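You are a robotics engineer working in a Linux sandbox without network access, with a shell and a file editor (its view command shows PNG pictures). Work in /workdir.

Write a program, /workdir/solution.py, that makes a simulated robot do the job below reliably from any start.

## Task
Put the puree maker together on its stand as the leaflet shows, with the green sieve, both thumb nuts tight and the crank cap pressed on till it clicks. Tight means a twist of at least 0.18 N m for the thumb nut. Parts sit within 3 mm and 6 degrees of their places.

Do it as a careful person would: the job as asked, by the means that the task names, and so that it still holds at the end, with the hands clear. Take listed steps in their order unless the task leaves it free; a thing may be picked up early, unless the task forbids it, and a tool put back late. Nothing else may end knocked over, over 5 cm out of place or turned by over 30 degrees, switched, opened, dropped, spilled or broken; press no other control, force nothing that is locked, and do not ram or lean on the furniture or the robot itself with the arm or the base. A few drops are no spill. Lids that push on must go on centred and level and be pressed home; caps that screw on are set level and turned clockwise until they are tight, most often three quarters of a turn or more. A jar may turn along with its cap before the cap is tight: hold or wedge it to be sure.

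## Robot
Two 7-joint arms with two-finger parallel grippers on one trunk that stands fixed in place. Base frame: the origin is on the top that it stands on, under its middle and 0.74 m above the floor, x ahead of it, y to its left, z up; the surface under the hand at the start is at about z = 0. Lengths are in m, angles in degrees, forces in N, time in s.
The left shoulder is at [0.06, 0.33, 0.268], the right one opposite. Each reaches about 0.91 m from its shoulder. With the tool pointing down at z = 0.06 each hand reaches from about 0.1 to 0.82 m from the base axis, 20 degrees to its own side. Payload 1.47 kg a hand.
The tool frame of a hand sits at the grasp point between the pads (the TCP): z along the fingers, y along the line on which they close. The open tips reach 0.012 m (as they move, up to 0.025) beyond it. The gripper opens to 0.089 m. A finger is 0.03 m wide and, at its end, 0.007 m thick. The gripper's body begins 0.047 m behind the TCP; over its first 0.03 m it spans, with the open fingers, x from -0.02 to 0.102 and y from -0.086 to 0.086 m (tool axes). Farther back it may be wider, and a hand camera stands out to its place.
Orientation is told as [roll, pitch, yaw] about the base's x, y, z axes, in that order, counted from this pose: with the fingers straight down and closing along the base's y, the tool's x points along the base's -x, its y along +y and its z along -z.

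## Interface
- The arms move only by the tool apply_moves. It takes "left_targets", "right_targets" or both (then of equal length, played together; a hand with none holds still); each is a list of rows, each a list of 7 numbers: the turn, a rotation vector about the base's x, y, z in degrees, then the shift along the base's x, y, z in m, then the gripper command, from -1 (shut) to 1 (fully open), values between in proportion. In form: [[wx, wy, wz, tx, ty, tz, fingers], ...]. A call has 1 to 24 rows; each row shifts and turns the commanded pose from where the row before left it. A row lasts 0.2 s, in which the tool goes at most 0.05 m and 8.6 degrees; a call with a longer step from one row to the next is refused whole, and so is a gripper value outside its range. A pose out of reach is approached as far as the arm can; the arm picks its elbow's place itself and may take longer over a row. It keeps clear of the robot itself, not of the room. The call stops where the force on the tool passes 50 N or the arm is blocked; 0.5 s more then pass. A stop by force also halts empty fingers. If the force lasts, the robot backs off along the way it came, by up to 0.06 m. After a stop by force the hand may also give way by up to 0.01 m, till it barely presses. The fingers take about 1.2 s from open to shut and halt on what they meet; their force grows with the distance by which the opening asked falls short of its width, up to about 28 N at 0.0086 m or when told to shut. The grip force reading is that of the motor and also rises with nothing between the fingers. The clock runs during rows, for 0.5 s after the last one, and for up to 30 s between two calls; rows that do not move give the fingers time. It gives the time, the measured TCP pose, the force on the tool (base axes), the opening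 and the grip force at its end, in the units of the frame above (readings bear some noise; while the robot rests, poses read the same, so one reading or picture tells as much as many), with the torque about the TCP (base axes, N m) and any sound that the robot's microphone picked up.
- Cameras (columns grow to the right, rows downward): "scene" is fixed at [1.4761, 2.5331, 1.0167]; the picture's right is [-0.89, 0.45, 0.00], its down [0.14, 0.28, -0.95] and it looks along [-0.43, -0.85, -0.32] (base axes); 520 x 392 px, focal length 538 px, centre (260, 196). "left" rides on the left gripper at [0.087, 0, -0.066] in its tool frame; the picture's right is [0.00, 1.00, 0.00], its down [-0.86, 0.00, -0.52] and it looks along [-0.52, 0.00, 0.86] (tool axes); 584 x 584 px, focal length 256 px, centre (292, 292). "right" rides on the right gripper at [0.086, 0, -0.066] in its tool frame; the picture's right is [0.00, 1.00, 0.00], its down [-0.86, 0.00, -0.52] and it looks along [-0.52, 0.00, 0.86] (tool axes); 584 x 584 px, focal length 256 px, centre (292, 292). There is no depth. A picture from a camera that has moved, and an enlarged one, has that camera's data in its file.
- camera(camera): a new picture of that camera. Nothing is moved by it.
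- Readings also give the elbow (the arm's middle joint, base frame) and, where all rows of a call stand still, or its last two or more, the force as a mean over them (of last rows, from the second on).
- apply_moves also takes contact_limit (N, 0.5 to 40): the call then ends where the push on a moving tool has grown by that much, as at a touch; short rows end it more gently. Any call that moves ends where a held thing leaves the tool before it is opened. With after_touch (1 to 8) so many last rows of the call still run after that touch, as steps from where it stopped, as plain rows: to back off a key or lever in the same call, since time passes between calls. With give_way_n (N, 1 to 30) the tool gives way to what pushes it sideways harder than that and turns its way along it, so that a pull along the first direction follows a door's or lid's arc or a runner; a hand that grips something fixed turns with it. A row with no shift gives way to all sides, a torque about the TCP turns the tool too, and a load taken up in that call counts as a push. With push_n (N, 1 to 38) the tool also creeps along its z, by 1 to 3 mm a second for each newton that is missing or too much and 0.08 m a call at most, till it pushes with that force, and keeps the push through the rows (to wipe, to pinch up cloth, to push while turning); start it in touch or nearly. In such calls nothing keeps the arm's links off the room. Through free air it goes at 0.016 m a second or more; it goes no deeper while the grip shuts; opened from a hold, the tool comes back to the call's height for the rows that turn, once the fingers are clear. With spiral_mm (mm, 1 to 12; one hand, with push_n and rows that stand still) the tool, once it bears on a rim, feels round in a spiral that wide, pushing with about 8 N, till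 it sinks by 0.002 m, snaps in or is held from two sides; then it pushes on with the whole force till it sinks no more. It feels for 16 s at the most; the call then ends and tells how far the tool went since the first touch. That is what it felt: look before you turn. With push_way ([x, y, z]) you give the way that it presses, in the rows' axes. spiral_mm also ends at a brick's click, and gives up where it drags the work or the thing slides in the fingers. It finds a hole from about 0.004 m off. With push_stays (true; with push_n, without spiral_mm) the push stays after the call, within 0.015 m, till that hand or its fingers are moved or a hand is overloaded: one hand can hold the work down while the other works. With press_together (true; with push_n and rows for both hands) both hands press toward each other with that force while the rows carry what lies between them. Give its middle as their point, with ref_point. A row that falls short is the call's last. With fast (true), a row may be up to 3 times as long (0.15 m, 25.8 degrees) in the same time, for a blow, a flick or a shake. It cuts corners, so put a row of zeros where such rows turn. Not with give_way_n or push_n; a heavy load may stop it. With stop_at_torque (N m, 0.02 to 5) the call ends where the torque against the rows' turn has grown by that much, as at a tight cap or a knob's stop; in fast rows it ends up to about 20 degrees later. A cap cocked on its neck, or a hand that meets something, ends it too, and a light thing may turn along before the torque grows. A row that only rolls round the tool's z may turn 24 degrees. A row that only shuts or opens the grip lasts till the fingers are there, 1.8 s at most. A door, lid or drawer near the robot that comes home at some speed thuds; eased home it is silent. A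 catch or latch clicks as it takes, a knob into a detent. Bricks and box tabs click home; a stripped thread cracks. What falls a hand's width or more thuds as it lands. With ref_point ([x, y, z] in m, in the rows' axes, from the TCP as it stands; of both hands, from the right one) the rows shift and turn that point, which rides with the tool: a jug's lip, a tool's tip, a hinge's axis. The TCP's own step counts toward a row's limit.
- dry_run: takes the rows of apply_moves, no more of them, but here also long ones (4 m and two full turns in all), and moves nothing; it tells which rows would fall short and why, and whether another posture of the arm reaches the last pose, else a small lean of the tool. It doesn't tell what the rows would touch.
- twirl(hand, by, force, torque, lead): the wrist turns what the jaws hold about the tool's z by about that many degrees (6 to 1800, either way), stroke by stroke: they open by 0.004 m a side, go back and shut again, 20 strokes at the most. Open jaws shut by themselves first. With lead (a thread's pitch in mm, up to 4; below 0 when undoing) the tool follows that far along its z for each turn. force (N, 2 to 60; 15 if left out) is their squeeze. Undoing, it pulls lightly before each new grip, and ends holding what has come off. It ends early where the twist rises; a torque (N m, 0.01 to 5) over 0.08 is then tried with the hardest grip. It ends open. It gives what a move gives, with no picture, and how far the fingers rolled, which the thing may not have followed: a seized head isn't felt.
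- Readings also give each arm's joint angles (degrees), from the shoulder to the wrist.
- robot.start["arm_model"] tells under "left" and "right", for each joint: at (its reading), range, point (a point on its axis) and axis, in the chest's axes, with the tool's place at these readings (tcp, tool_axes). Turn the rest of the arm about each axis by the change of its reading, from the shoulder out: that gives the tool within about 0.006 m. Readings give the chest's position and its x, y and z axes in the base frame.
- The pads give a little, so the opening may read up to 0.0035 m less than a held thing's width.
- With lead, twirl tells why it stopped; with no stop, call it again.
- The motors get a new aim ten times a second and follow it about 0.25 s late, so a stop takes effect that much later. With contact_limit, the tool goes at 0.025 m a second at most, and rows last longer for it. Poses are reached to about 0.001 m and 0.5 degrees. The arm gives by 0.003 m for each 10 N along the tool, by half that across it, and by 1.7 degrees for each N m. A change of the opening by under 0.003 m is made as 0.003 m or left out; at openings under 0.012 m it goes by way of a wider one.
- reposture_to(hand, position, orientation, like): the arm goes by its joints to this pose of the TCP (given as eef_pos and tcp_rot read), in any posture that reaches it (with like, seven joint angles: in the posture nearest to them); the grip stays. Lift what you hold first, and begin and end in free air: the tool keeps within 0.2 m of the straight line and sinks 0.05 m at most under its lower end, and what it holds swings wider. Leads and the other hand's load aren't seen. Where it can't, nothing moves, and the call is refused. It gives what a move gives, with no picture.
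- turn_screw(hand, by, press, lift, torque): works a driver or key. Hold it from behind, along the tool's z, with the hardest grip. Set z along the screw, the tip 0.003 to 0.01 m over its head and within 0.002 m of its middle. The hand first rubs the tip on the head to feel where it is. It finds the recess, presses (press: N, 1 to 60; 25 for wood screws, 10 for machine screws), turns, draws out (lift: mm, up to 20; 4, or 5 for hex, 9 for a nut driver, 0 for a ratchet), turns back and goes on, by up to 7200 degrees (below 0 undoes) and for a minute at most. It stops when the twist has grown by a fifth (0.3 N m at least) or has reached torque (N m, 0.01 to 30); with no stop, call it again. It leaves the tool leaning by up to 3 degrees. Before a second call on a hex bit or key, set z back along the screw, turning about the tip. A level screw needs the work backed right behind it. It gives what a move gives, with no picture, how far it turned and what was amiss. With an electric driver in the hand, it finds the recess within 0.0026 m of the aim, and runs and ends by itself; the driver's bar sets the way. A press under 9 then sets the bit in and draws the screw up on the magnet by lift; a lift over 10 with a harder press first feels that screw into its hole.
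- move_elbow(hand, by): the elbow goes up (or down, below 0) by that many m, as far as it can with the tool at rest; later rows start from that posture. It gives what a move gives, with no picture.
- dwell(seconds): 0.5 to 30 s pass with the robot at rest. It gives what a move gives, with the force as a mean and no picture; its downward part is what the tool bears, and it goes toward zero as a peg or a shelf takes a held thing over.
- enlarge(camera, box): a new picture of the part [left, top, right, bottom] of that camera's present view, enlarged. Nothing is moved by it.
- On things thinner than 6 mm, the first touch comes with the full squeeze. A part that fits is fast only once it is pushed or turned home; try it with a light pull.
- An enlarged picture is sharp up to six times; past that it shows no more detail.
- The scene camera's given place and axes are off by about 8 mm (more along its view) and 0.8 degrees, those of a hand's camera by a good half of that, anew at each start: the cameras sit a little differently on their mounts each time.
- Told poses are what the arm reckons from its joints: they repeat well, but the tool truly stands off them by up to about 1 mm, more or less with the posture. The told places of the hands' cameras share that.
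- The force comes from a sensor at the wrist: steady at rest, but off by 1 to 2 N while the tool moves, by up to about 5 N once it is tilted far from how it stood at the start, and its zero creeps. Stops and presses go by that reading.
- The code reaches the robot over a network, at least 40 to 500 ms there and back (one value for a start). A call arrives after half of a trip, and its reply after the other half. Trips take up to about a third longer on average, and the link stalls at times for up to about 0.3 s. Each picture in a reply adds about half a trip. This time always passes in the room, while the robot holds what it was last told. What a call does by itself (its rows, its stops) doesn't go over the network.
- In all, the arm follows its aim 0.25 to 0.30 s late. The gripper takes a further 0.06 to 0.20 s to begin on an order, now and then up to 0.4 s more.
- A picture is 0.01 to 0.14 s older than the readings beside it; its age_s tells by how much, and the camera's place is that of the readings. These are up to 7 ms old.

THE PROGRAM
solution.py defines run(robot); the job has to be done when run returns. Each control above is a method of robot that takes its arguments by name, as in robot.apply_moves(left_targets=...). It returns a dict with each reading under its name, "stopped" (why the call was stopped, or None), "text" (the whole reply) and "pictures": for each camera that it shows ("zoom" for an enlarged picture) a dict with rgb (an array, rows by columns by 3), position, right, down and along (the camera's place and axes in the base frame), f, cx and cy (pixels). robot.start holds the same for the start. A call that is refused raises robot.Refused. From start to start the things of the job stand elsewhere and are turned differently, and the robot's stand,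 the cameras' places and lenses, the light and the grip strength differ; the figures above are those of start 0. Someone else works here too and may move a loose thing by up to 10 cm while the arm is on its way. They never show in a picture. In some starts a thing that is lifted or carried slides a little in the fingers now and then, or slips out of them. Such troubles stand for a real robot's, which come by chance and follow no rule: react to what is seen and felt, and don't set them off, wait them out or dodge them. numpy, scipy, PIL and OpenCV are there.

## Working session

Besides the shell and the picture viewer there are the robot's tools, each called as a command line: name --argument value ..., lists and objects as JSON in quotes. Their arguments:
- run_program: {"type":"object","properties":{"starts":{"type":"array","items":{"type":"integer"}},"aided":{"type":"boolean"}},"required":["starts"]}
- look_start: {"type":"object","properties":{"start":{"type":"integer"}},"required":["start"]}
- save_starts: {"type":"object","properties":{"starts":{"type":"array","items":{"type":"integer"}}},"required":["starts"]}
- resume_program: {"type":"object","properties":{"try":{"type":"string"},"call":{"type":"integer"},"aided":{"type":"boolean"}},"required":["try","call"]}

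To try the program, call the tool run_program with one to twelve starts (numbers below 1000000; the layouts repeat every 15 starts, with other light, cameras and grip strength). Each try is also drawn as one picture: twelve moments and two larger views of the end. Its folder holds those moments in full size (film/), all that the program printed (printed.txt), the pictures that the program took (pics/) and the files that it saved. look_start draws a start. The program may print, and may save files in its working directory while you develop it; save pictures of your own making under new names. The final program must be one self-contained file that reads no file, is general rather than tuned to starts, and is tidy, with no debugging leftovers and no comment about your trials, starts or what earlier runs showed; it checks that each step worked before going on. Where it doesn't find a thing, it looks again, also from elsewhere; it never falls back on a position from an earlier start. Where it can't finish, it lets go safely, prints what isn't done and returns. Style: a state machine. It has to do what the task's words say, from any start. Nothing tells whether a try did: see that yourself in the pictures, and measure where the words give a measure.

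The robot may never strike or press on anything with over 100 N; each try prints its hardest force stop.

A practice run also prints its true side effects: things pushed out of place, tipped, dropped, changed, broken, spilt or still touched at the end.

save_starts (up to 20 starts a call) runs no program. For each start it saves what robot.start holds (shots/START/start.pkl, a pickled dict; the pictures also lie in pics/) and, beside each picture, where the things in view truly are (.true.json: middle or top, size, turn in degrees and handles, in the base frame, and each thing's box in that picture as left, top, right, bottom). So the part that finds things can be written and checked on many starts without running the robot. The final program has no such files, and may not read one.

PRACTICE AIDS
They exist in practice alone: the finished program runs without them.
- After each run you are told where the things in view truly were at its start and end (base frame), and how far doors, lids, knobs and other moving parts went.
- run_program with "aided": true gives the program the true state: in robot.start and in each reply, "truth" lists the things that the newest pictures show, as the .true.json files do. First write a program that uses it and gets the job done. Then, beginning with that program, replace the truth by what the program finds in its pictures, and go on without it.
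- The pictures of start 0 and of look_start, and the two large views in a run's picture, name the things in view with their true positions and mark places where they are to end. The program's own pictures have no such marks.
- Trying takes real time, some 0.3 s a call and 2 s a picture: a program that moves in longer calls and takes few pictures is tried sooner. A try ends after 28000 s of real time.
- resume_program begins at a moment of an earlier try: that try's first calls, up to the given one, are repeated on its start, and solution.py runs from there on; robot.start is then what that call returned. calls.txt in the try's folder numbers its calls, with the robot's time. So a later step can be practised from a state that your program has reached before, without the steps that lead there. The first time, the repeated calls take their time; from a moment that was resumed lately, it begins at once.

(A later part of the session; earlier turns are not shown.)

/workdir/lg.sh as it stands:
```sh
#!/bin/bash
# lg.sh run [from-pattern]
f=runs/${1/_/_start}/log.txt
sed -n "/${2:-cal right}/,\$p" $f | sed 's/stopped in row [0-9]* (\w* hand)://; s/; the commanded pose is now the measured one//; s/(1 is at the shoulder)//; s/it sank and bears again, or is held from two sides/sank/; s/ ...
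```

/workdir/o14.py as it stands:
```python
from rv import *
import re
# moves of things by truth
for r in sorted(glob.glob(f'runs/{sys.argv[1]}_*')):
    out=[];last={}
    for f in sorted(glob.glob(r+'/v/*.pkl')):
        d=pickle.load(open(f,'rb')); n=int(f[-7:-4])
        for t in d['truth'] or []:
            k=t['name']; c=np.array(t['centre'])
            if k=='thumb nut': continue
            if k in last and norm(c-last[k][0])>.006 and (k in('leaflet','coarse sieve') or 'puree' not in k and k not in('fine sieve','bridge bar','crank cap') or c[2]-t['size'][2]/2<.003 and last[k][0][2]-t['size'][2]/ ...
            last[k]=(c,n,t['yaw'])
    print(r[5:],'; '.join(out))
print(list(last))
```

```bash
cd /workdir && ./lg.sh 032_154 "DROPPED" 200 | head -150
```

```text
176s c95 v25 DROPPED bowl 0.72 at [-0.00 0.01 0.05]
176s c95 v25   carried False 0.0500 [11 -4 -12 0 7 5 -6]
176s c95 v25   LOST [0.28 -0.21 0.11] 0.0260
180s c99 v26   TRUTH (([-0.02 0.09 0.0340], 13))
180s c99 v26   search 0 [0.36 -0.11 -0.0000]
185s c101 v27   TRUTH (([-0.02 0.09 0.0340], 13))
202s c108 v29   askew 1.9 0.77 [0.35 -0.11 0.03] 13.0
202s c108 v29   EXAMINE 3 askew 13.0 6.5 [0.35 -0.12 0.01] 48.0
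227s c110 v29 BOWL right cost 5.1 FALLEN 13.0 0.00 lean 21.6 0.0050 [0.38 -0.0400 0.00] [37 21 -3 118 2 62 105] [38 21 1 118 4 49 110]
236s c115 v29   TURN 0.0060
259s c129 v30   search 0 [0.38 -0.04 -0.0000]
270s c134 v31   TRUTH (([-0.05 0.16 0.0260], 0))
289s c141 v33   askew 1.8 0.67 [0.38 -0.04 0.03] 2.0
289s c141 v33   EXAMINE 3  0 0 [0.38 -0.04 0.00] -160.7
315s c147 v34 BOWL left cost 0.20  0 [-65 25 9 113 5 47 -35] [-78 36 7 93 5 56 -30] ()
320s c151 v35   hover [-0.10 -1.0] 0.0000 0.34
320s c151 v35   shun pick
328s c156 v36 BOWL left cost 0.22  0 [-67 28 13 109 0 50 135] [-81 40 12 86 -1 60 140] ()
332s c160 v37   hover [-0.75 0.34] 0.0000 0.62
338s c163 v38   down [0.06 0.10] 0.0000 0.82
342s c166 v39   held 0.0065 0.83 [-1.1 -0.76 -0.67] [-0.42 -0.16 0.35] 2
346s c168 v39   carried True 0.03 [10 -4 -12 -1 9 4 -5]
346s c169 v40   held 0.0065 0.90 [0.07 0.01 -0.11] [-0.04 0.01 -0.02] 2
351s c171 v40   touch [-0.20 -0.04 0.08] [-0.10 0.20 0.00]
351s c172 v41   held 0.0065 0.82 [-0.22 0.51 0.02] [-0.53 0.05 -0.17] 2
355s c175 v42   check [-0.71 -0.46 -1.3] [0.21 0.27 -0.0000] 0.74
362s c180 v43 HOPPER left cost 1.1  0 [-31 3 1 147 -33 51 55] [-28 32 -25 98 -18 60 20] ()
366s c184 v44   hover [0.37 0.14] -0.08 0.82
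371s c187 v45   down [-0.55 -0.06] 0.01 0.67
375s c190 v46   held 0.0041 0.83 [0.61 0.55 -0.19] [-0.08 0.42 -0.68] 4
382s c193 v46 DROPPED hopper 0.82 at [-0.02 0.01 0.17]
382s c193 v46   carried False 0.0300 [-21 -11 28 -5 -12 17 4]
382s c193 v46   LOST [0.36 -0.13 0.23] 0.0240
385s c197 v47   TRUTH (([-0.04 0.16 0.0250], 180))
385s c197 v47   search 0 [0.39 -0.05 0.0500]
398s c202 v48   TRUTH (([-0.04 0.17 0.0250], 180))
407s c206 v50   askew 1.9 0.82 [0.39 -0.05 0.01] 179.5
407s c206 v50   EXAMINE 3  180 0 [0.39 -0.05 0.0500] 0.00
438s c212 v50 HOPPER left cost 2.7 FALLEN 180.0 60.0 lean 30.0 0.0260 [0.26 0.22 0.08] [0 20 -49 159 -21 -24 -145] [71 45 -56 131 -17 97 140]
447s c217 v50   TURN 0.0224
453s c221 v50    * apply_moves  the held thing left the tool {}
453s c221 v50   reposture left 1 0.23 [-16.0 -32.0 -29.0 149.0 -38.0 34.0 -142.0] [90.0 -4.0 -71.0 121.0 -46.0 144.0 145.0]
456s c222 v50   reposture left 0 0.23 [-15.0 -0.00 -30.0 85.0 -0.00 95.0 -142.0] [90.0 -4.0 -71.0 121.0 -46.0 144.0 145.0]
491s c237 v53   askew 0.27 0.12 [0.41 0.45 0.05] 7.6
491s c237 v53   search 2 None
508s c239 v54   search 1 [0.35 -0.00 0.0500]
515s c241 v55   TRUTH (([-0.10 0.17 0.0250], 180))
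532s c248 v57   askew 1.8 0.71 [0.35 0.00 0.01] 179.7
532s c248 v57   EXAMINE 3  180 0 [0.35 0.00 0.0500] 0.00
549s c250 v57 HOPPER right cost 3.2 FALLEN 180.0 60.0 lean 30.0 0.0260 [0.58 -0.38 0.08] [89 29 -21 117 -19 54 -45] [-106 76 76 135 47 26 -140]
559s c255 v57   TURN 0.0228
564s c259 v57    * apply_moves  the held thing left the tool {}
564s c259 v57   reposture right 1 0.22 [74.0 9.0 -3.0 104.0 -24.0 84.0 -51.0] [-120.0 57.0 109.0 134.0 53.0 30.0 -110.0]
569s c260 v57   reposture right 0 0.22 [-94.0 0.00 83.0 85.0 -0.00 95.0 -110.0] [-120.0 57.0 109.0 134.0 53.0 30.0 -110.0]
587s c270 v58   reposture right 1 0.30 [-134.0 59.0 104.0 138.0 46.0 43.0 -110.0] [-83.0 -25.0 52.0 108.0 20.0 88.0 145.0]
590s c271 v58   reposture right 0 0.30 [-126.0 -1.00 95.0 85.0 1.00 95.0 -111.0] [-83.0 -25.0 52.0 108.0 20.0 88.0 145.0]
602s c275 v60   search 2 [0.32 0.03 0.0500]
614s c280 v61   TRUTH (([-0.16 0.17 0.0250], 180))
632s c287 v63   askew 1.8 0.73 [0.31 0.05 0.01] 179.7
632s c287 v63   EXAMINE 3  180 0 [0.31 0.05 0.0500] 0.00
652s c289 v63 HOPPER right cost 3.3 FALLEN 180.0 60.0 lean 30.0 0.0260 [0.58 -0.38 0.08] [-22 31 56 137 10 29 75] [-106 76 76 135 47 26 -140]
662s c294 v63   TURN 0.0228
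668s c298 v63    * apply_moves  the held thing left the tool {}
668s c298 v63   reposture right 1 0.23 [-12.0 -10.0 42.0 123.0 38.0 72.0 68.0] [-120.0 57.0 109.0 134.0 53.0 30.0 -110.0]
672s c299 v63   reposture right 0 0.23 [-103.0 -1.00 91.0 85.0 1.00 95.0 -111.0] [-120.0 57.0 109.0 134.0 53.0 30.0 -110.0]
689s c309 v64   reposture right 1 0.30 [-135.0 58.0 104.0 138.0 47.0 44.0 -111.0] [-83.0 -25.0 52.0 108.0 20.0 88.0 145.0]
692s c310 v64   reposture right 0 0.30 [-128.0 -1.00 96.0 85.0 1.00 95.0 -111.0] [-83.0 -25.0 52.0 108.0 20.0 88.0 145.0]
704s c314 v66   search 2 [0.36 -0.02 0.0500]
714s c318 v67   TRUTH (([-0.09 0.17 0.0250], 180))
736s c326 v69   askew 1.8 0.71 [0.35 -0.00 0.01] 179.8
736s c326 v69   EXAMINE 3  180 0 [0.35 -0.00 0.0500] 0.00
754s c328 v69 HOPPER right cost 3.1 FALLEN 180.0 60.0 lean 30.0 0.0260 [0.58 -0.38 0.08] [89 32 -23 113 -15 56 -45] [-106 76 76 135 47 26 -140]
765s c333 v69   TURN 0.0224
770s c337 v69    * apply_moves  the held thing left the tool {}
770s c337 v69   reposture right 1 0.22 [81.0 12.0 -13.0 101.0 -21.0 86.0 -50.0] [-120.0 57.0 109.0 134.0 53.0 30.0 -110.0]
775s c338 v69   reposture right 0 0.22 [-95.0 1.00 85.0 85.0 -1.00 95.0 -109.0] [-120.0 57.0 109.0 134.0 53.0 30.0 -110.0]
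793s c348 v70   reposture right 1 0.30 [-134.0 59.0 104.0 138.0 46.0 43.0 -111.0] [-83.0 -25.0 52.0 108.0 20.0 88.0 145.0]
796s c349 v70   reposture right 0 0.30 [-127.0 -1.00 96.0 85.0 2.0 95.0 -112.0] [-83.0 -25.0 52.0 108.0 20.0 88.0 145.0]
808s c353 v72   search 2 [0.32 0.02 0.0500]
817s c357 v73   TRUTH (([-0.15 0.17 0.0250], 180))
833s c364 v75   askew 1.8 0.76 [0.32 0.04 0.01] 179.8
833s c364 v75   EXAMINE 3  180 0 [0.32 0.04 0.0500] 0.00
853s c366 v75 HOPPER right cost 3.4 FALLEN 180.0 60.0 lean 30.0 0.0260 [0.58 -0.38 0.08] [-31 32 63 143 5 22 85] [-106 76 76 135 47 26 -140]
862s c371 v75   TURN 0.0231
868s c375 v75    * apply_moves  the held thing left the tool {}
868s c375 v75   reposture right 1 0.22 [-27.0 -20.0 53.0 129.0 48.0 74.0 66.0] [-120.0 57.0 109.0 134.0 53.0 30.0 -110.0]
870s c376 v75   reposture right 0 0.22 [-32.0 0.00 57.0 85.0 -0.00 95.0 66.0] [-120.0 57.0 109.0 134.0 53.0 30.0 -110.0]
892s c387 v76   search 0 [0.35 -0.01 0.0500]
903s c392 v77   TRUTH (([-0.10 0.16 0.0250], 180))
923s c400 v79   askew 1.8 0.70 [0.34 -0.01 0.01] 179.8
923s c400 v79   EXAMINE 3  180 0 [0.34 -0.01 0.0500] 0.00
941s c402 v79 HOPPER right cost 3.6 FALLEN 180.0 60.0 lean 30.0 0.0260 [0.58 -0.38 0.08] [86 35 -23 108 -10 62 -40] [-106 76 76 135 47 26 -140]
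950s c407 v79   TURN 0.0231
956s c411 v79    * apply_moves  the held thing left the tool {}
956s c411 v79   reposture right 2 0.23 [84.0 17.0 -20.0 94.0 -16.0 91.0 -44.0] [-120.0 57.0 109.0 134.0 53.0 30.0 -110.0]
958s c412 v79   reposture right 1 0.23 [81.0 0.00 -16.0 85.0 -0.00 95.0 -44.0] [-120.0 57.0 109.0 134.0 53.0 30.0 -110.0]
964s c413 v79   reposture right 1 0.23 [36.0 -0.00 -46.0 85.0 -0.00 95.0 -110.0] [-120.0 57.0 109.0 134.0 53.0 30.0 -110.0]
968s c414 v79   reposture right 1 0.23 [36.0 -0.00 -46.0 85.0 -0.00 95.0 -110.0] [-120.0 57.0 109.0 134.0 53.0 30.0 -110.0]
972s c415 v79   reposture right 1 0.23 [36.0 -0.00 -46.0 85.0 -0.00 95.0 -110.0] [-120.0 57.0 109.0 134.0 53.0 30.0 -110.0]
992s c422 v79   reposture right 1 0.30 [-38.0 0.00 27.0 85.0 0.00 95.0 -110.0] [-120.0 57.0 109.0 134.0 53.0 30.0 -110.0]
994s c423 v79   reposture right 1 0.30 [-38.0 0.00 27.0 85.0 0.00 95.0 -110.0] [-120.0 57.0 109.0 134.0 53.0 30.0 -110.0]
1015s c435 v80   search 0 [0.31 0.04 0.0500]
1049s c448 v83   askew 1.9 0.80 [0.31 0.04 0.01] 179.6
1049s c448 v83   EXAMINE 3  180 0 [0.31 0.04 0.0500] 0.00
1075s c453 v83 HOPPER left cost 1.7 FALLEN 180.0 60.0 lean 30.0 0.0260 [0.26 0.22 0.08] [-67 36 12 101 0 73 15] [71 45 -56 131 -17 97 140]
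1085s c458 v83   TURN 0.0228
1091s c462 v83    * apply_moves  the held thing left the tool {}
1091s c462 v83   reposture left 1 0.22 [-68.0 22.0 14.0 86.0 3.0 102.0 16.0] [90.0 -4.0 -71.0 121.0 -46.0 144.0 145.0]
1095s c463 v83   reposture left 0 0.22 [85.0 -0.00 -65.0 85.0 -0.00 95.0 145.0] [90.0 -4.0 -71.0 121.0 -46.0 144.0 145.0]
1111s c473 v84   reposture left 1 0.30 [73.0 26.0 -59.0 108.0 -35.0 130.0 131.0] [84.0 -25.0 -52.0 108.0 -20.0 88.0 -145.0]
1114s c474 v84   reposture left 0 0.30 [69.0 0.00 -56.0 85.0 0.00 95.0 130.0] [84.0 -25.0 -52.0 108.0 -20.0 88.0 -145.0]
1126s c478 v86   askew 0.27 0.12 [0.39 0.43 0.07] 34.8
1126s c478 v86   search 2 None
1145s c480 v87   search 1 [0.32 -0.01 0.0500]
1150s c482 v88   TRUTH (([-0.11 0.13 0.0250], 180))
1168s c489 v90   askew 1.8 0.68 [0.32 -0.01 0.01] 179.7
1168s c489 v90   EXAMINE 3  180 0 [0.32 -0.01 0.0500] 0.00
1184s c491 v90 HOPPER right cost 3.2 FALLEN 180.0 60.0 lean 30.0 0.0260 [0.60 -0.39 0.08] [81 35 -17 104 -7 67 -30] [-58 67 39 74 39 98 -125]
1193s c496 v90   TURN 0.0228
1199s c500 v90    * apply_moves  the held thing left the tool {}
1199s c500 v90   reposture right 1 0.22 [82.0 20.0 -19.0 91.0 -11.0 96.0 -34.0] [-62.0 47.0 47.0 71.0 53.0 106.0 -105.0]
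1204s c502 v90   reposture right 0 0.22 [-43.0 0.00 28.0 85.0 -0.00 95.0 -105.0] [-62.0 47.0 47.0 71.0 53.0 106.0 -105.0]
1221s c512 v91   search 0 [0.32 -0.01 0.00]
1221s c512 v91   reposture right 1 0.30 [-57.0 64.0 43.0 44.0 47.0 118.0 -99.0] [-90.0 0.00 0.00 85.0 0.00 95.0 0.00]
1224s c513 v91   reposture right 0 0.30 [-55.0 -0.00 41.0 85.0 0.00 95.0 -99.0] [-90.0 0.00 0.00 85.0 0.00 95.0 0.00]
1235s c517 v92   TRUTH (([-0.16 0.16 0.0250], 180))
1253s c524 v94   askew 1.8 0.69 [0.30 0.04 0.01] 179.7
1253s c524 v94   EXAMINE 3  180 0 [0.30 0.04 0.0500] 0.00
1280s c529 v94 HOPPER left cost 1.6 FALLEN 180.0 60.0 lean 30.0 0.0260 [0.26 0.22 0.08] [-53 35 -2 101 5 74 5] [71 45 -56 131 -17 97 140]
1290s c534 v94   TURN 0.0231
1296s c538 v94    * apply_moves  the held thing left the tool {}
1296s c538 v94   reposture left 1 0.23 [-54.0 21.0 -2.0 85.0 4.0 104.0 8.0] [90.0 -4.0 -71.0 121.0 -46.0 144.0 145.0]
1300s c539 v94   reposture left 0 0.23 [67.0 0.00 -48.0 85.0 0.00 95.0 145.0] [90.0 -4.0 -71.0 121.0 -46.0 144.0 145.0]
1316s c549 v95   reposture left 1 0.30 [73.0 26.0 -58.0 108.0 -35.0 131.0 131.0] [84.0 -25.0 -52.0 108.0 -20.0 88.0 -145.0]
1319s c550 v95   reposture left 0 0.30 [69.0 0.00 -55.0 85.0 0.00 95.0 131.0] [84.0 -25.0 -52.0 108.0 -20.0 88.0 -145.0]
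1330s c554 v97   askew 0.25 0.11 [0.43 0.52 0.09] 34.0
1330s c554 v97   search 2 None
1347s c556 v98   search 1 [0.34 -0.04 0.0500]
1355s c558 v99   TRUTH (([-0.08 0.13 0.0250], 180))
1374s c566 v101   askew 1.9 0.75 [0.34 -0.04 0.01] 179.4
1374s c566 v101   EXAMINE 3  180 0 [0.34 -0.04 0.0500] 0.00
1389s c568 v101 HOPPER right cost 3.3 FALLEN 180.0 60.0 lean 30.0 0.0260 [0.60 -0.39 0.08] [82 31 -19 112 -11 61 -35] [-58 67 39 74 39 98 -125]
1398s c573 v101   TURN 0.0231
1404s c577 v101    * apply_moves  the held thing left the tool {}
1404s c577 v101   reposture right 1 0.22 [79.0 13.0 -15.0 99.0 -16.0 91.0 -39.0] [-62.0 47.0 47.0 71.0 53.0 106.0 -105.0]
1408s c578 v101   reposture right 0 0.22 [-39.0 0.00 24.0 85.0 0.00 95.0 -105.0] [-62.0 47.0 47.0 71.0 53.0 106.0 -105.0]
1425s c588 v102   search 0 [0.33 -0.03 0.00]
1425s c588 v102   reposture right 1 0.30 [-57.0 64.0 43.0 44.0 47.0 118.0 -99.0] [-90.0 0.00 0.00 85.0 0.00 95.0 0.00]
1428s c589 v102   reposture right 0 0.30 [-55.0 0.00 41.0 85.0 -0.00 96.0 -99.0] [-90.0 0.00 0.00 85.0 0.00 95.0 0.00]
1436s c593 v103   TRUTH (([-0.14 0.16 0.0250], 180))
```

```bash
cd /workdir && python3 o14.py 032 2>&1 | cut -c1-200 | tail -30; ./lg.sh 032_156 "DROPPED" 200 | tail -40
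```

```text
032_start154 hopper v50-51 [-44.  46.] 4; hopper v57-58 [-33.  44.] -1; hopper v63-64 [ 41. -50.] -5; hopper v69-70 [-37.  46.] -3; hopper v75-76 [ 26. -49.] -8; hopper v79-84 [-28.  -6.] -13; hopper 
032_start155 cap v146-147 [-16. -26.] 0; crank v183-184 [198.  84.] 1; crank v187-188 [  72. -113.] 251
032_start156 hopper v49-50 [50. 26.] 0
032_start157 crank v101-102 [279.  24.] 196
032_start158 hopper v29-30 [  14. -130.] -1; hopper v36-37 [  1. -50.] -16; hopper v45-55 [26.  3.] 11; cap v45-55 [-69. -11.] 23; paddle v81-82 [ -4. -20.] -49; paddle v85-86 [  27. -189.] 71
032_start159 
032_start160 cap v120-121 [81. -7.] -83
032_start161 crank v121-122 [ -35. -238.] -100; crank v125-126 [375. 294.] 215
032_start162 bowl v34-35 [-52.   3.] -1; hopper v51-52 [ 17. -31.] -10; hopper v57-58 [ 21. 612.] 15
032_start163 crank v92-93 [-142. -174.] -177
032_start164 
032_start165 cap v136-137 [ 39. 168.] -256; cap v140-141 [-64. 101.] 165
['puree bowl', 'puree hopper', 'fine sieve', 'puree paddle', 'bridge bar', 'puree crank', 'crank cap', 'stoneware crock', 'leaflet', 'coarse sieve']
551s c339 v81   touch [0.78 -0.96 9.6] [-0.50 0.30 -0.20]
553s c340 v81    * apply_moves  sank {'the right': [-0.0011, -0.001, -0.0092]}
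554s c341 v81   SPIRAL [-0.12 -1.6 0.14] [0.00 0.50 0.40]
620s c342 v81    * twirl  {'fingers rolled': 1130.0, 'strokes': 7}
620s c342 v81   twirl [-1.3 -2.0 2.8] 168.3 0.0440 [0.00 0.50 0.00]
683s c343 v81    * twirl  {'fingers rolled': 900.0, 'strokes': 6}
683s c343 v81   twirl [-1.3 -2.0 -1.3] 169.6 0.0436 [-0.10 0.10 -0.30]
709s c344 v81    * twirl the twist at the wrist rose to the torque asked for {'fingers rolled': 144.0, 'strokes': 3}
709s c344 v81   twirl [-1.2 -1.6 -2.5] 129.2 0.0428 [0.10 0.10 -0.10]
711s c347 v82   check [-1.2 -0.03 -0.33] [-0.15 -0.11 15.5] 0.96
719s c352 v83 SECOND THUMB NUT right cost 0.32  0 [67 -5 7 163 2 22 -60] [13 -26 2 154 1 51 -60] ()
722s c356 v84   hover [-0.39 0.01] -0.75 0.98
727s c359 v85   down [-0.16 -0.04] 0.35 0.86
730s c362 v86   held 0.0288 1.00 [-0.06 1.3 -0.21] [-0.04 -0.30 -0.59] 4
736s c365 v86 DROPPED second thumb nut 0.74 at [0.04 0.02 0.19]
736s c365 v86   carried False 0.03 [28 -6 -16 -8 -9 13 8]
736s c365 v86   LOST [0.35 -0.20 0.22] 0.0488
739s c369 v87   TRUTH (([0.00 0.03 0.0850], 170), ([-0.09 -0.00 0.13], 0))
748s c373 v89   search 2 [-0.02 0.10 0.0143]
758s c378 v89 REFUSED reposture_to it found no way there; nothing moved
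758s c379 v89    * dry left hand would fall short: row 6, 7, 8 (row 6: the arm would meet the robot's body; short by 0.049 m and 10.0 degrees; another posture of the arm reaches the l
758s c379 v89   BY ROWS False [30.0 -0.00 45.0 0.00 0.00 -0.00 -45.0]
768s c384 v89 REFUSED reposture_to it found no way there; nothing moved
768s c385 v89    * dry left hand would fall short: row 6, 7, 8 (row 6: the arm would meet the robot's body; short by 0.047 m and 10.0 degrees; another posture of the arm reaches the l
768s c385 v89   BY ROWS False [34.0 -0.00 41.0 0.00 0.00 -0.00 -45.0]
773s c387 v90   TRUTH (([0.00 0.03 0.0850], 170), ([-0.09 -0.00 0.13], 0))
776s c389 v91   match 0.00
776s c390 v92   search 0 [0.02 -0.05 0.0143]
792s c397 v93   TRUTH (([0.00 0.03 0.0850], 170), ([-0.09 -0.00 0.13], 0))
801s c401 v95   match 0.24
810s c406 v98   search 2 None
822s c414 v102   search 4 None
829s c418 v104   search 2 None
839s c422 v106   search 2 None
849s c426 v108   search 2 None
862s c432 v110   search 2 None
877s c438 v112   search 2 None
888s c443 v114   search 2 None
902s c449 v116   search 2 None
905s c450 v116 end
```

```bash
cd /workdir; cat o32.py; python3 o32.py 2>&1 | tail -40 | cut -c1-220
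```

```text
from rv import *
import re
np.set_printoptions(precision=3)
NM={'bowl':'puree bowl','hopper':'puree hopper','green sieve':'fine sieve','paddle':'puree paddle','bridge bar':'bridge bar','crank':'puree crank','crank cap':'crank cap'}
runs=0
for f in sorted(glob.glob('runs/0*/log.txt')):
    run=f.split('/')[1].replace('_start','_'); sol=open(f.replace('log.txt','solution.py')).read()
    if int(run[:3])<11 or '_slip' in sol or 'DROP' in sol or 'TRACK' in sol or 'FORCED' in sol: continue
    runs+=1; L=open(f).read().split('\n')
    for i,l in enumerate(L):
        if ' LOST ' in l:
            n=int(l.split()[2][1:]); d=pickle.load(open(f'{rundir(run)}/v/{n:03d}.pkl','rb')); p=np.array([float(a) for a in re.findall(r'-?\d+\.?\d*',l.split('LOST')[1])][:3]); S=P(d['stand'])
            name=NM.get(d['step'],'thumb nut'); before=P(d['things'][d['step']][0]); land=None
            for k in range(n+1,n+6):
                try: T=[t for t in pickle.load(open(f'{rundir(run)}/v/{k:03d}.pkl','rb'))['truth'] or [] if t['name']==name]
                except FileNotFoundError: break
                if T: land=min(T,key=lambda t:norm(np.array(t['centre'][:2])-p[:2])); break
            print(f"{run:8s}{d['step']:17s} from start {norm((p-before.p)[:2]):.2f} to goal {norm((p-P(d['goal']).p)[:2]):.2f} z {p[2]:.2f}", land and f"landed {S.inverse()(land['centre'])} moved {norm(np.array(land['centre'][:2])-p[:2]):.2f} tilt {land.get('tilt')}")
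print(runs)
012_21  first thumb nut   from start 0.04 to goal 0.09 z 0.20 landed [-0.194  0.004  0.009] moved 0.02 tilt 0
012_26  hopper            from start 0.06 to goal 0.24 z 0.21 landed [-0.231  0.141  0.025] moved 0.09 tilt 0
012_29  first thumb nut   from start 0.07 to goal 0.08 z 0.21 landed [-0.167  0.018  0.009] moved 0.02 tilt 180
012_29  first thumb nut   from start 0.08 to goal 0.01 z 0.16 landed [-0.012  0.104  0.009] moved 0.12 tilt 0
013_1   bridge bar        from start 0.03 to goal 0.28 z 0.06 landed [ 0.298 -0.074  0.008] moved 0.03 tilt 0
017_0   first thumb nut   from start 0.20 to goal 0.01 z 0.17 landed [-0.084  0.196  0.009] moved 0.19 tilt 180
017_0   second thumb nut  from start 0.16 to goal 0.01 z 0.17 landed [0.085 0.    0.172] moved 0.01 tilt 0
017_0   crank cap         from start 0.19 to goal 0.01 z 0.19 landed [-0.001  0.029  0.083] moved 0.02 tilt 180
017_12  first thumb nut   from start 0.28 to goal 0.00 z 0.17 landed [0.093 0.083 0.009] moved 0.20 tilt 180
017_12  second thumb nut  from start 0.14 to goal 0.00 z 0.17 landed [ 0.147 -0.025  0.009] moved 0.06 tilt 180
017_12  crank cap         from start 0.40 to goal 0.00 z 0.19 landed [-0.005  0.03   0.085] moved 0.03 tilt 88
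017_9   first thumb nut   from start 0.28 to goal 0.01 z 0.17 landed [-0.099 -0.121  0.009] moved 0.12 tilt 180
017_9   second thumb nut  from start 0.10 to goal 0.01 z 0.17 landed [-0.086 -0.001  0.134] moved 0.16 tilt 0
017_9   crank cap         from start 0.21 to goal 0.00 z 0.19 landed [-0.006  0.025  0.087] moved 0.02 tilt 105
020_41  first thumb nut   from start 0.22 to goal 0.09 z 0.14 landed [ 0.154 -0.     0.009] moved 0.02 tilt 0
020_41  first thumb nut   from start 0.13 to goal 0.22 z 0.18 landed [0.107 0.094 0.013] moved 0.08 tilt 90
020_44  bridge bar        from start 0.13 to goal 0.17 z 0.12 landed [0.222 0.06  0.008] moved 0.06 tilt 0
020_44  crank cap         from start 0.15 to goal 0.00 z 0.06 landed [0.203 0.008 0.01 ] moved 0.03 tilt 0
020_48  crank             from start 0.15 to goal 0.19 z 0.10 landed [0.186 0.08  0.02 ] moved 0.02 tilt 0
021_54  hopper            from start 0.20 to goal 0.06 z 0.13 landed [0.001 0.    0.137] moved 0.06 tilt 1
024_116 crank             from start 0.08 to goal 0.12 z 0.20 landed [ 0.073 -0.065  0.02 ] moved 0.06 tilt 92
024_118 green sieve       from start 0.31 to goal 0.01 z 0.20 landed [-0.     0.001  0.106] moved 0.01 tilt 0
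024_119 hopper            from start 0.07 to goal 0.25 z 0.09 landed [-0.23   0.131  0.025] moved 0.07 tilt 0
024_119 crank             from start 0.11 to goal 0.12 z 0.20 landed [ 0.15  -0.064  0.012] moved 0.08 tilt 87
74
```

```bash
cd /workdir && cat src/c_shape.py; ls runs | tail -5; grep -l "left the tool" runs/03[01]*/log.txt
```

```text
# ---------------------------------------------------------------- shapes

FAR, ALL, NEAR, FLANKS = -1, 0, 1, 2
# Colour weights under which a face is brighter than what lies around it.
YELLOW, GREEN, RED, WHITE = (0.5, 0.5, -1.2), (-1, 1, 0), (1, -1.2, 0), (0, 0, 1)
STEEL, BLACK, PALE, BRIGHT = (-0.3, 0, 1), (-0.5, -0.5, 0), (1, 0, 0), (0.6, 0.6, 0)


def arc(radius, z, angles, x=0.0, y=0.0):
    return np.stack(np.broadcast_arrays(x + radius * np.cos(angles), y + radius * np.sin(angles), z), 1)


def disc(radius, z, x=0.0, y=0.0, sides=None):
    """A polygon whose sides touch the circle, the first of them facing +x."""
    sides = sides or 4 * int(np.clip(radius / 0.0012, 4, 18))
    return arc(radius / np.cos(np.pi / sides), z, (np.arange(sides) - 0.5) * 2 * np.pi / sides, x, y)


def hole(*args, **options):
    return disc(*args, **options)[::-1]


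def slab(x0, x1, half_width, z, corner=0.0):
    quarter = np.linspace(0, np.pi / 2, 4 if corner else 1)
    w = half_width - corner
    centres = [(x1 - corner, w), (x0 + corner, w), (x0 + corner, -w), (x1 - corner, -w)]
    return np.concatenate([arc(corner, z, quarter + k * np.pi / 2, *c) for k, c in enumerate(centres)])


@dataclass
class Solid:
    """A convex prism under a counter-clockwise outline; a clockwise outline is a hole.

    Its top edge shows in the given tone on the side named by rim (or else its flanks), its lower edge if foot is set.
    With a taper its foot is so many times as wide as its top; it is nowhere thicker than `thick`.
    """
    top: np.ndarray
    low: float = 0.0
    tone: tuple = None
    rim: int = FAR
    foot: bool = False
    taper: float = 1.0
    thick: float = 1.0

    @property
    def filled(self):
        return cv2.contourArea(self.top[:, :2].astype(np.float32), oriented=True) > 0

    def below(self, points):
        """The points of its foot that belong to points of its top."""
        middle = self.top.mean(0)
        return np.c_[(middle + self.taper * (points - middle))[:, :2], np.maximum(self.low, points[:, 2] - self.thick)]

    @cached_property
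    def corners(self):
        return np.r_[self.top, self.below(self.top)]

    def border(self):
        """Points along the outline and the outward normals there."""
        sides = np.roll(self.top, -1, 0) - self.top
        spacing = np.clip(norm(sides).sum() / 40, 0.001, 0.006)
        counts = np.maximum(1, np.round(norm(sides) / spacing)).astype(int)
        shares = np.concatenate([(np.arange(n) + 0.5) / n for n in counts])
        sides = np.repeat(sides, counts, 0)
        return np.repeat(self.top, counts, 0) + shares[:, None] * sides, unit(np.cross(sides, UP))

    def skin(self):
        """Points all over its sides."""
        points = self.border()[0]
        feet = self.below(points)
        return np.concatenate(np.linspace(points, feet, 1 + round(norm(points - feet).max() / 0.009)))

    def edges(self):
        """Rows for the edges that show: point seen from above and from below, the normals that meet, tone, side."""
        points, normals = self.border()
        feet, face = self.below(points), unit(np.cross(self.top, np.roll(self.top, -1, 0)).sum(0))
        faces = np.tile(face * np.sign(face[2]), (len(points), 1))
        lines = [(points, feet if self.rim == ALL else points, normals, faces, self.rim)]
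        if self.foot:
            wall = points - feet
            lines.append((feet, feet, unit(normals - norm(wall[:, :2])[:, None] / wall[:, 2:] * UP), faces, NEAR))
        if self.rim == FLANKS:
            walls = unit(np.cross(np.roll(self.top, -1, 0) - self.top, UP))
            levels = np.linspace(self.top, self.below(self.top), 14)
            lines = [(level, level, walls, np.roll(walls, 1, 0), FAR) for level in levels]
        return np.concatenate([np.c_[(*line, np.tile((*self.tone, side), (len(line[0]), 1)))] for *line, side in lines])

    def covers(self, points):
        outline = (1000 * self.top[:, :2]).astype(np.float32)
        inside = [cv2.pointPolygonTest(outline, tuple(1000 * p[:2]), True) > -0.5 for p in points]
        return np.array(inside) & (points[:, 2] > self.low - 0.001) & (points[:, 2] < self.top[:, 2].max() + 0.001)


@dataclass(eq=False)
class Rest:
    """A way of lying on the table: rolled about the thing's own axis, then tipped over about y (degrees)."""
    tip: float
    roll: float
    pose: Pose


class Shape:
    """The model of a thing, made of solids.

    It is searched for by its colour on a map of the given level and cell size.
    Its form repeats after so many degrees, 0 if it is round.  Fits start from each of its spins (degrees).
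    Besides standing upright it can lie as given in `falls`, by tip and roll.
    Its twins are the turns after which it looks the same, among them a flip if its edges are those of a flat disc.
    The outlines in `lines` are further edges to fit, and no part of its bulk.
    """

    def __init__(self, colour, level, cell, repeat, *solids, spins=(0,), falls=(), lines=()):
        self.colour, self.level, self.cell, self.repeat = colour, level, cell, rad(repeat)
        self.spins = [Pose.level(0, 0, 0, spin) for spin in rad(spins)]
        self.solids = [solid for solid in solids if solid.filled]
        self.holes = [solid for solid in solids if not solid.filled]
        self.cloud = np.concatenate([solid.border()[0] for solid in self.solids])
        self.corners = np.concatenate([solid.corners for solid in self.solids])
        self.skin = np.concatenate([solid.skin() for solid in self.solids])
        self.radius = norm(self.cloud[:, :2]).max()
        self.rests = [self.rest(*way) for way in ((0, 0), *falls)]
        self.edges = np.concatenate([self.bare_edges(solid) for solid in (*solids, *lines) if solid.tone])
        self.twins = [Pose.level(0, 0, 0, spin) for spin in rad(np.arange(0, 360, repeat or 22.5))]
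        if (thickness := self.edges[:, 2].max()) < 0.004:
            self.twins += [twin @ Pose(thickness * UP, TOOL_DOWN) for twin in self.twins]

    def bare_edges(self, solid):
        """A solid's edges but for those within the other solids."""
        edges = solid.edges()
        for other in self.solids:
            if other is not solid and solid.filled and solid.rim != FLANKS:
                edges = edges[~other.covers(edges[:, :3])] if len(edges) else edges
        return edges

    def only(self, kept):
        """The same shape with only some of its edges."""
        part = copy(self)
        part.edges = self.edges[kept]
        return part

    def outline(self, eye):
        """The points, normals, tangents and tones of its edges, and which show to an eye or eyes in its own frame."""
        points, under, normals, faces, tones, sides = np.split(self.edges, [3, 6, 9, 12, 15], 1)
        rays = unit(eye[..., None, :] - points)
        above = np.sign((rays * faces).sum(-1))
        shown = sides[:, 0] * above * (rays * normals).sum(-1) > -0.03
        return np.where(above[..., None] > 0, points, under), normals, np.cross(faces, normals), tones, shown

    def rest(self, tip, roll):
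        R = turn(1, rad(tip)) @ turn(2, rad(roll))
        points = self.corners @ R.T
        return Rest(tip, roll, Pose(-points.min(0) - np.ptp(points, axis=0) * (0.5, 0.5, 0), R))

    def yaws(self, rest, cell):
        """The directions in which it has to be tried on a map of that cell size."""
        period = 2 * np.pi if rest.tip % 180 else self.repeat
        return np.linspace(0, period, int(period * self.radius / (2.5 * cell)) + 1, False)

    def template(self, pose, eye, cell):
        """A kernel that answers to the thing's outline on a bare surround, as an eye sees it on the map."""
        def cells(points):
            rays = pose(points) - eye
            return (eye + rays * (self.level - eye[2]) / rays[:, 2:])[:, :2] / cell

        half = int(abs(cells(self.corners)).max()) + 6
        plan = np.zeros((2, 2 * half + 1, 2 * half + 1), np.uint8)
        mouths = [hole.top for hole in self.holes if (pose.inverse()(eye)[2] > 0) == (hole.top[0, 2] > 0)]
        for layer, outlines in zip(plan, ([solid.corners for solid in self.solids], mouths)):
            for outline in outlines:
                hull = cv2.convexHull(np.round(16 * (cells(outline) + half)).astype(np.int32))
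                cv2.fillConvexPoly(layer, hull, 1, shift=4)
        inside = (cv2.distanceTransform(plan[0], cv2.DIST_L2, 3) > 1.2) & (plan[1] == 0)
        away = cv2.distanceTransform(1 - plan[0], cv2.DIST_L2, 3)
        around = (away > 0.5) & (away < 4.5)
        return (inside / inside.sum() - around / around.sum()).astype(np.float32) / 2


PLATE_TOP, POST, STUD_TIP = 0.012, 0.085, 0.1428
ENDS = (-POST, POST)
LOBES = np.linspace(0, 2 * np.pi, 48, False)
BLADE = Pose(0.002 * UP, turn(0, rad(21)))(
    np.r_[arc(0.038, 0.0, rad(np.linspace(0, 72, 7))), [(0.008, 0.008, 0), (0.008, 0, 0)]])

STAND = Shape(
    "mint", 0.012, 0.005, 180,
    Solid(slab(-0.1148, 0.1148, 0.0648, 0.011, 0.025), 0, GREEN),
    Solid(disc(0.0422, 0.0176), 0.012, PALE), Solid(hole(0.038, 0.0176), 0.012, PALE),
    *(Solid(disc(0.0042, 0.0134, x, y), 0.012, (1, -1, 0), foot=True) for x in ENDS for y in (-0.042, 0.042)),
    *(Solid(disc(0.0074, 0.1117, x), 0.012, WHITE, NEAR) for x in ENDS),
    *(Solid(disc(0.004, STUD_TIP, x), 0.1117) for x in ENDS))
BOWL = Shape(
    "yellow", 0.045, 0.004, 0,
    Solid(disc(0.0497, 0.052), 0, YELLOW, foot=True, taper=0.724), Solid(hole(0.034, 0.003)),
    falls=[(180, 0)], lines=[Solid(hole(0.047, 0.052), 0, BRIGHT)])
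HOPPER = Shape(
    "light", 0.05, 0.004, 180,
    Solid(disc(0.064, 0.05), 0, WHITE, foot=True, taper=0.698), Solid(hole(0.04, 0.003)),
    *(Solid(slab(x, x + 0.023, 0.011, 0.0497), 0.044, WHITE) for x in (-POST, POST - 0.023)),
    *(Solid(disc(0.013, 0.05, x), 0.044, WHITE, ALL) for x in ENDS),
    *(Solid(hole(0.0045, 0.05, x), 0.044, WHITE, ALL) for x in ENDS),
    spins=(0, -3, 3), falls=[(180, 0)],
    lines=[Solid(hole(0.0612, 0.05), 0, WHITE), Solid(hole(0.035, 0.0), 0, WHITE, NEAR)])
SIEVE, COARSE_SIEVE = (
    Shape(colour, 0.003, 0.004, 0, Solid(disc(0.0408, 0.0027), 0.0003, tone, foot=True),
          Solid(disc(0.0065, 0.018)), falls=[(157, 0)])
    for colour, tone in (("green", GREEN), ("red", RED)))
PADDLE = Shape(
    "dark", 0.012, 0.0025, 120,
    *(Solid(BLADE @ turn(2, rad(k)).T, -0.001, BLACK, foot=True, thick=0.0025) for k in (0, 120, 240)),
    Solid(disc(0.012, 0.021)), Solid(disc(0.0055, 0.076), 0.021), Solid(disc(0.0027, 0.088), 0.076, STEEL, ALL),
    falls=[(111, 20)], lines=[Solid(disc(0.0054, 0.064, sides=12), 0.024, STEEL, FLANKS)])
BAR = Shape(
    "light", 0.007, 0.0025, 180,
    Solid(slab(-POST, POST, 0.0076, 0.0067), 0, STEEL, ALL),
    Solid(disc(0.0123, 0.0158), 0, STEEL, ALL), Solid(hole(0.0063, 0.0158), 0, STEEL, ALL),
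    *(Solid(disc(0.0114, 0.0073, x), 0, STEEL, ALL) for x in ENDS),
    *(Solid(hole(0.0045, 0.0073, x), 0, STEEL, ALL) for x in ENDS), falls=[(175, 0)])
NUT = Shape(
    "dark", 0.012, 0.002, 45,
    Solid(arc(0.0137 + 0.0006 * np.cos(8 * LOBES), 0.0162, LOBES), 0.006, BLACK, foot=True), Solid(disc(0.008, 0.006)),
    spins=(0, -15, 15), falls=[(90, 0), (180, 0)])
CRANK = Shape(
    "red", 0.012, 0.0025, 360,
    Solid(disc(0.012, 0.012), 0, RED, foot=True), Solid(hole(0.0051, 0.012, sides=6), 0, PALE, ALL),
    Solid(slab(0, 0.06, 0.008, 0.0068), 0.0008, RED, foot=True),
    Solid(disc(0.0098, 0.0375, 0.052), 0.007, RED), Solid(disc(0.005, 0.04, 0.052), 0.0375, taper=1.9),
    falls=[(90, 90), (90, -90), (154, 180)])
CAP = Shape(
    "light", 0.015, 0.002, 0,
    Solid(disc(0.0115, 0.0157), 0, STEEL, foot=True), Solid(disc(0.008, 0.019), 0.0157, taper=1.4),
    Solid(hole(0.005, 0.0)), falls=[(90, 0), (180, 0)])
CROCK = Shape("blue", 0.075, 0.005, 0, Solid(disc(0.073, 0.085), 0, STEEL))
032_start161
032_start162
032_start163
032_start164
032_start165
runs/030_start149/log.txt
```

```bash
cd /workdir && ls -d runs/03[01]*; head -30 runs/031*/log.txt | cut -c1-220; grep -h "HOPPER.*FALLEN" -A3 runs/032*/log.txt | grep -v reposture | cut -c1-170 | grep -v "^--" | awk 'NR>40' | head -40; ls runs/032_start154 runs/032_start154/film | head -40
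```

```text
runs/030_start149
runs/031_start153
174s c18 v6 leaflet 4.8
188s c26 v9    * apply_moves  {'right hand out of reach, approached as far as the arm can': 'row 2 (row 2: the arm would meet the other arm; short by 0.005 m and 4.0 degrees)'}
188s c27 v10 cal right [1.1 -0.21 -5.2 3.0 4.3 -0.99] [228.4 203.9 0.00] -89.6 0.70
212s c42 v14 cal left [-1.8 2.7 2.0 -4.6 -0.37 -3.5] [228.7 204.8 0.00] -89.7 0.66
212s c42 v14 missing (second thumb nut) early ()
229s c47 v15 HOPPER left cost 4.6  0 [-1 26 -17 114 -7 67 -115] [-9 -11 -5 147 -15 71 -110] (MOVED hopper)
244s c53 v16 HOPPER right cost 5.9 aside 0 [85 25 -26 133 -3 -3 -65] [55 58 14 68 6 29 -125] ()
248s c57 v17   hover [-0.44 1.3] 2.8 0.10
248s c57 v17   shun pick
256s c62 v18 HOPPER right cost 6.6 aside 0 [85 25 -26 133 -3 -3 115] [59 53 13 79 5 23 60] (MOVED hopper)
272s c68 v19 HOPPER left cost 5.3 aside 0 [-46 29 13 107 1 72 105] [9 24 4 115 5 70 100] (MOVED second thumb nut)
286s c74 v20 HOPPER right cost 5.9 aside 0 [87 23 -28 138 2 -5 110] [59 53 13 79 5 23 60] ()
290s c78 v21   hover [2.7 -0.22] -5.2 0.09
292s c81 v22   search 0 [0.39 0.17 0.0500]
307s c87 v23   TRUTH (([0.03 0.16 0.0290], 177))
317s c91 v25   askew 1.8 0.71 [0.39 0.17 0.02] 177.1
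317s c91 v25   EXAMINE 3  180 0 [0.39 0.17 0.0500] 0.00
339s c94 v25 HOPPER left cost 1.2 FALLEN 180.0 60.0 lean 60.0 0.0260 [0.34 0.46 0.08] [-86 54 38 97 7 85 -140] [36 29 -2 98 -9 113 -10]
348s c99 v25   TURN 0.0248
371s c114 v26   reposture left 0 0.30 [40.0 52.0 -7.0 28.0 -16.0 158.0 -25.0] [83.0 -25.0 -52.0 108.0 -20.0 88.0 -145.0]
376s c116 v27   search 1 [0.36 0.47 0.00]
384s c118 v28   TRUTH (([-0.27 0.13 0.0250], 0))
393s c122 v30   askew 2.0 0.76 [0.36 0.47 0.04] 0.14
393s c122 v30   EXAMINE 3  0 0 [0.36 0.47 0.00] -132.8
409s c125 v31 HOPPER left cost 0.63  0 [1 16 7 128 17 61 115] [-9 -11 -5 147 -15 71 70] ()
412s c129 v32   hover [-0.22 1.5] 0.32 0.71
417s c132 v33   down [0.09 0.59] -0.24 0.66
420s c135 v34   held 0.0045 0.65 [-0.47 1.9 -0.07] [-0.83 -1.6 2.4] 94
426s c137 v34   carried True 0.03 [-15 -10 15 -9 4 17 -10]
426s c138 v35   held 0.0045 0.69 [-0.33 -0.16 0.04] [0.30 -1.1 1.3] 94
1740s c713 v118   TURN 0.0231
1745s c717 v118    * apply_moves stopped in row 5 (right hand): the held thing left the tool; the commanded pose is now the measured one {}
297s c172 v43 HOPPER right cost 5.3 FALLEN 7.9 0.00 lean 30.6 0.0050 [0.26 0.0400 0.00] [64 14 -9 129 -1 68 -80] [80 36 -12 96 -3 76 -110]
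306s c177 v43   TURN 0.0048
324s c189 v43    * dry right hand would fall short: row 1 (row 1: the arm is stretched; short by 0.019 m and 0.0 degrees; no clear posture reaches the last pose from here
324s c190 v43    * dry right hand would fall short: row 1 (row 1: the arm is stretched; short by 0.013 m and 0.0 degrees; no clear posture reaches the last pose from here
163s c97 v29 HOPPER left cost 1.6 FALLEN 180.0 60.0 lean 30.0 0.0260 [0.34 0.36 0.08] [-70 21 24 129 12 57 30] [64 55 -44 98 -10 119 140]
171s c102 v29   TURN 0.0223
176s c106 v29    * apply_moves stopped in row 5 (left hand): the held thing left the tool; the commanded pose is now the measured one {}
272s c138 v36 HOPPER left cost 1.4 FALLEN 180.0 60.0 lean 30.0 0.0260 [0.34 0.36 0.08] [-64 36 10 102 10 70 25] [64 55 -44 98 -10 119 140]
281s c143 v36   TURN 0.0228
286s c147 v36    * apply_moves stopped in row 5 (left hand): the held thing left the tool; the commanded pose is now the measured one {}
406s c183 v45 HOPPER left cost 5.9 FALLEN 180.0 60.0 lean 30.0 0.0260 [0.34 0.36 0.08] [-77 39 17 98 8 68 35] [64 55 -44 98 -10 119 140]
415s c188 v45   TURN 0.0221
419s c192 v45    * apply_moves stopped in row 5 (left hand): the held thing left the tool; the commanded pose is now the measured one {}
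530s c224 v54 HOPPER right cost 1.7 FALLEN 180.0 60.0 lean 30.0 0.0260 [0.38 -0.34 0.08] [62 26 -14 118 -10 63 -25] [-54 56 39 91 15 121 -140]
538s c229 v54   TURN 0.0228
543s c233 v54    * apply_moves stopped in row 6 (right hand): the held thing left the tool; the commanded pose is now the measured one {}
347s c207 v51 HOPPER right cost 1.8 FALLEN 180.0 60.0 lean 30.0 0.0260 [0.50 -0.43 0.08] [-25 2 -4 153 6 55 5] [-85 71 59 92 19 93 -120]
356s c212 v51   TURN 0.0243
360s c216 v51    * apply_moves stopped in row 4 (right hand): the held thing left the tool; the commanded pose is now the measured one {}
416s c240 v57 HOPPER right cost 2.7 FALLEN 180.0 60.0 lean 60.0 0.0260 [0.28 0.16 0.08] [-92 54 55 117 -22 93 -145] [-24 58 78 120 6 42 85]
424s c245 v57   TURN 0.0248
433s c252 v57   BY ROWS True [11.0 -5.0 -14.0 -0.00 3.0 0.00 -4.0]
runs/032_start154:
calls.txt
film
film.png
log.txt
pics
printed.txt
solution.py
v

runs/032_start154/film:
00_0s.png
01_47s.png
02_105s.png
03_152s.png
04_253s.png
05_402s.png
06_651s.png
07_852s.png
08_1067s.png
09_1253s.png
10_1552s.png
11_1836s.png
```

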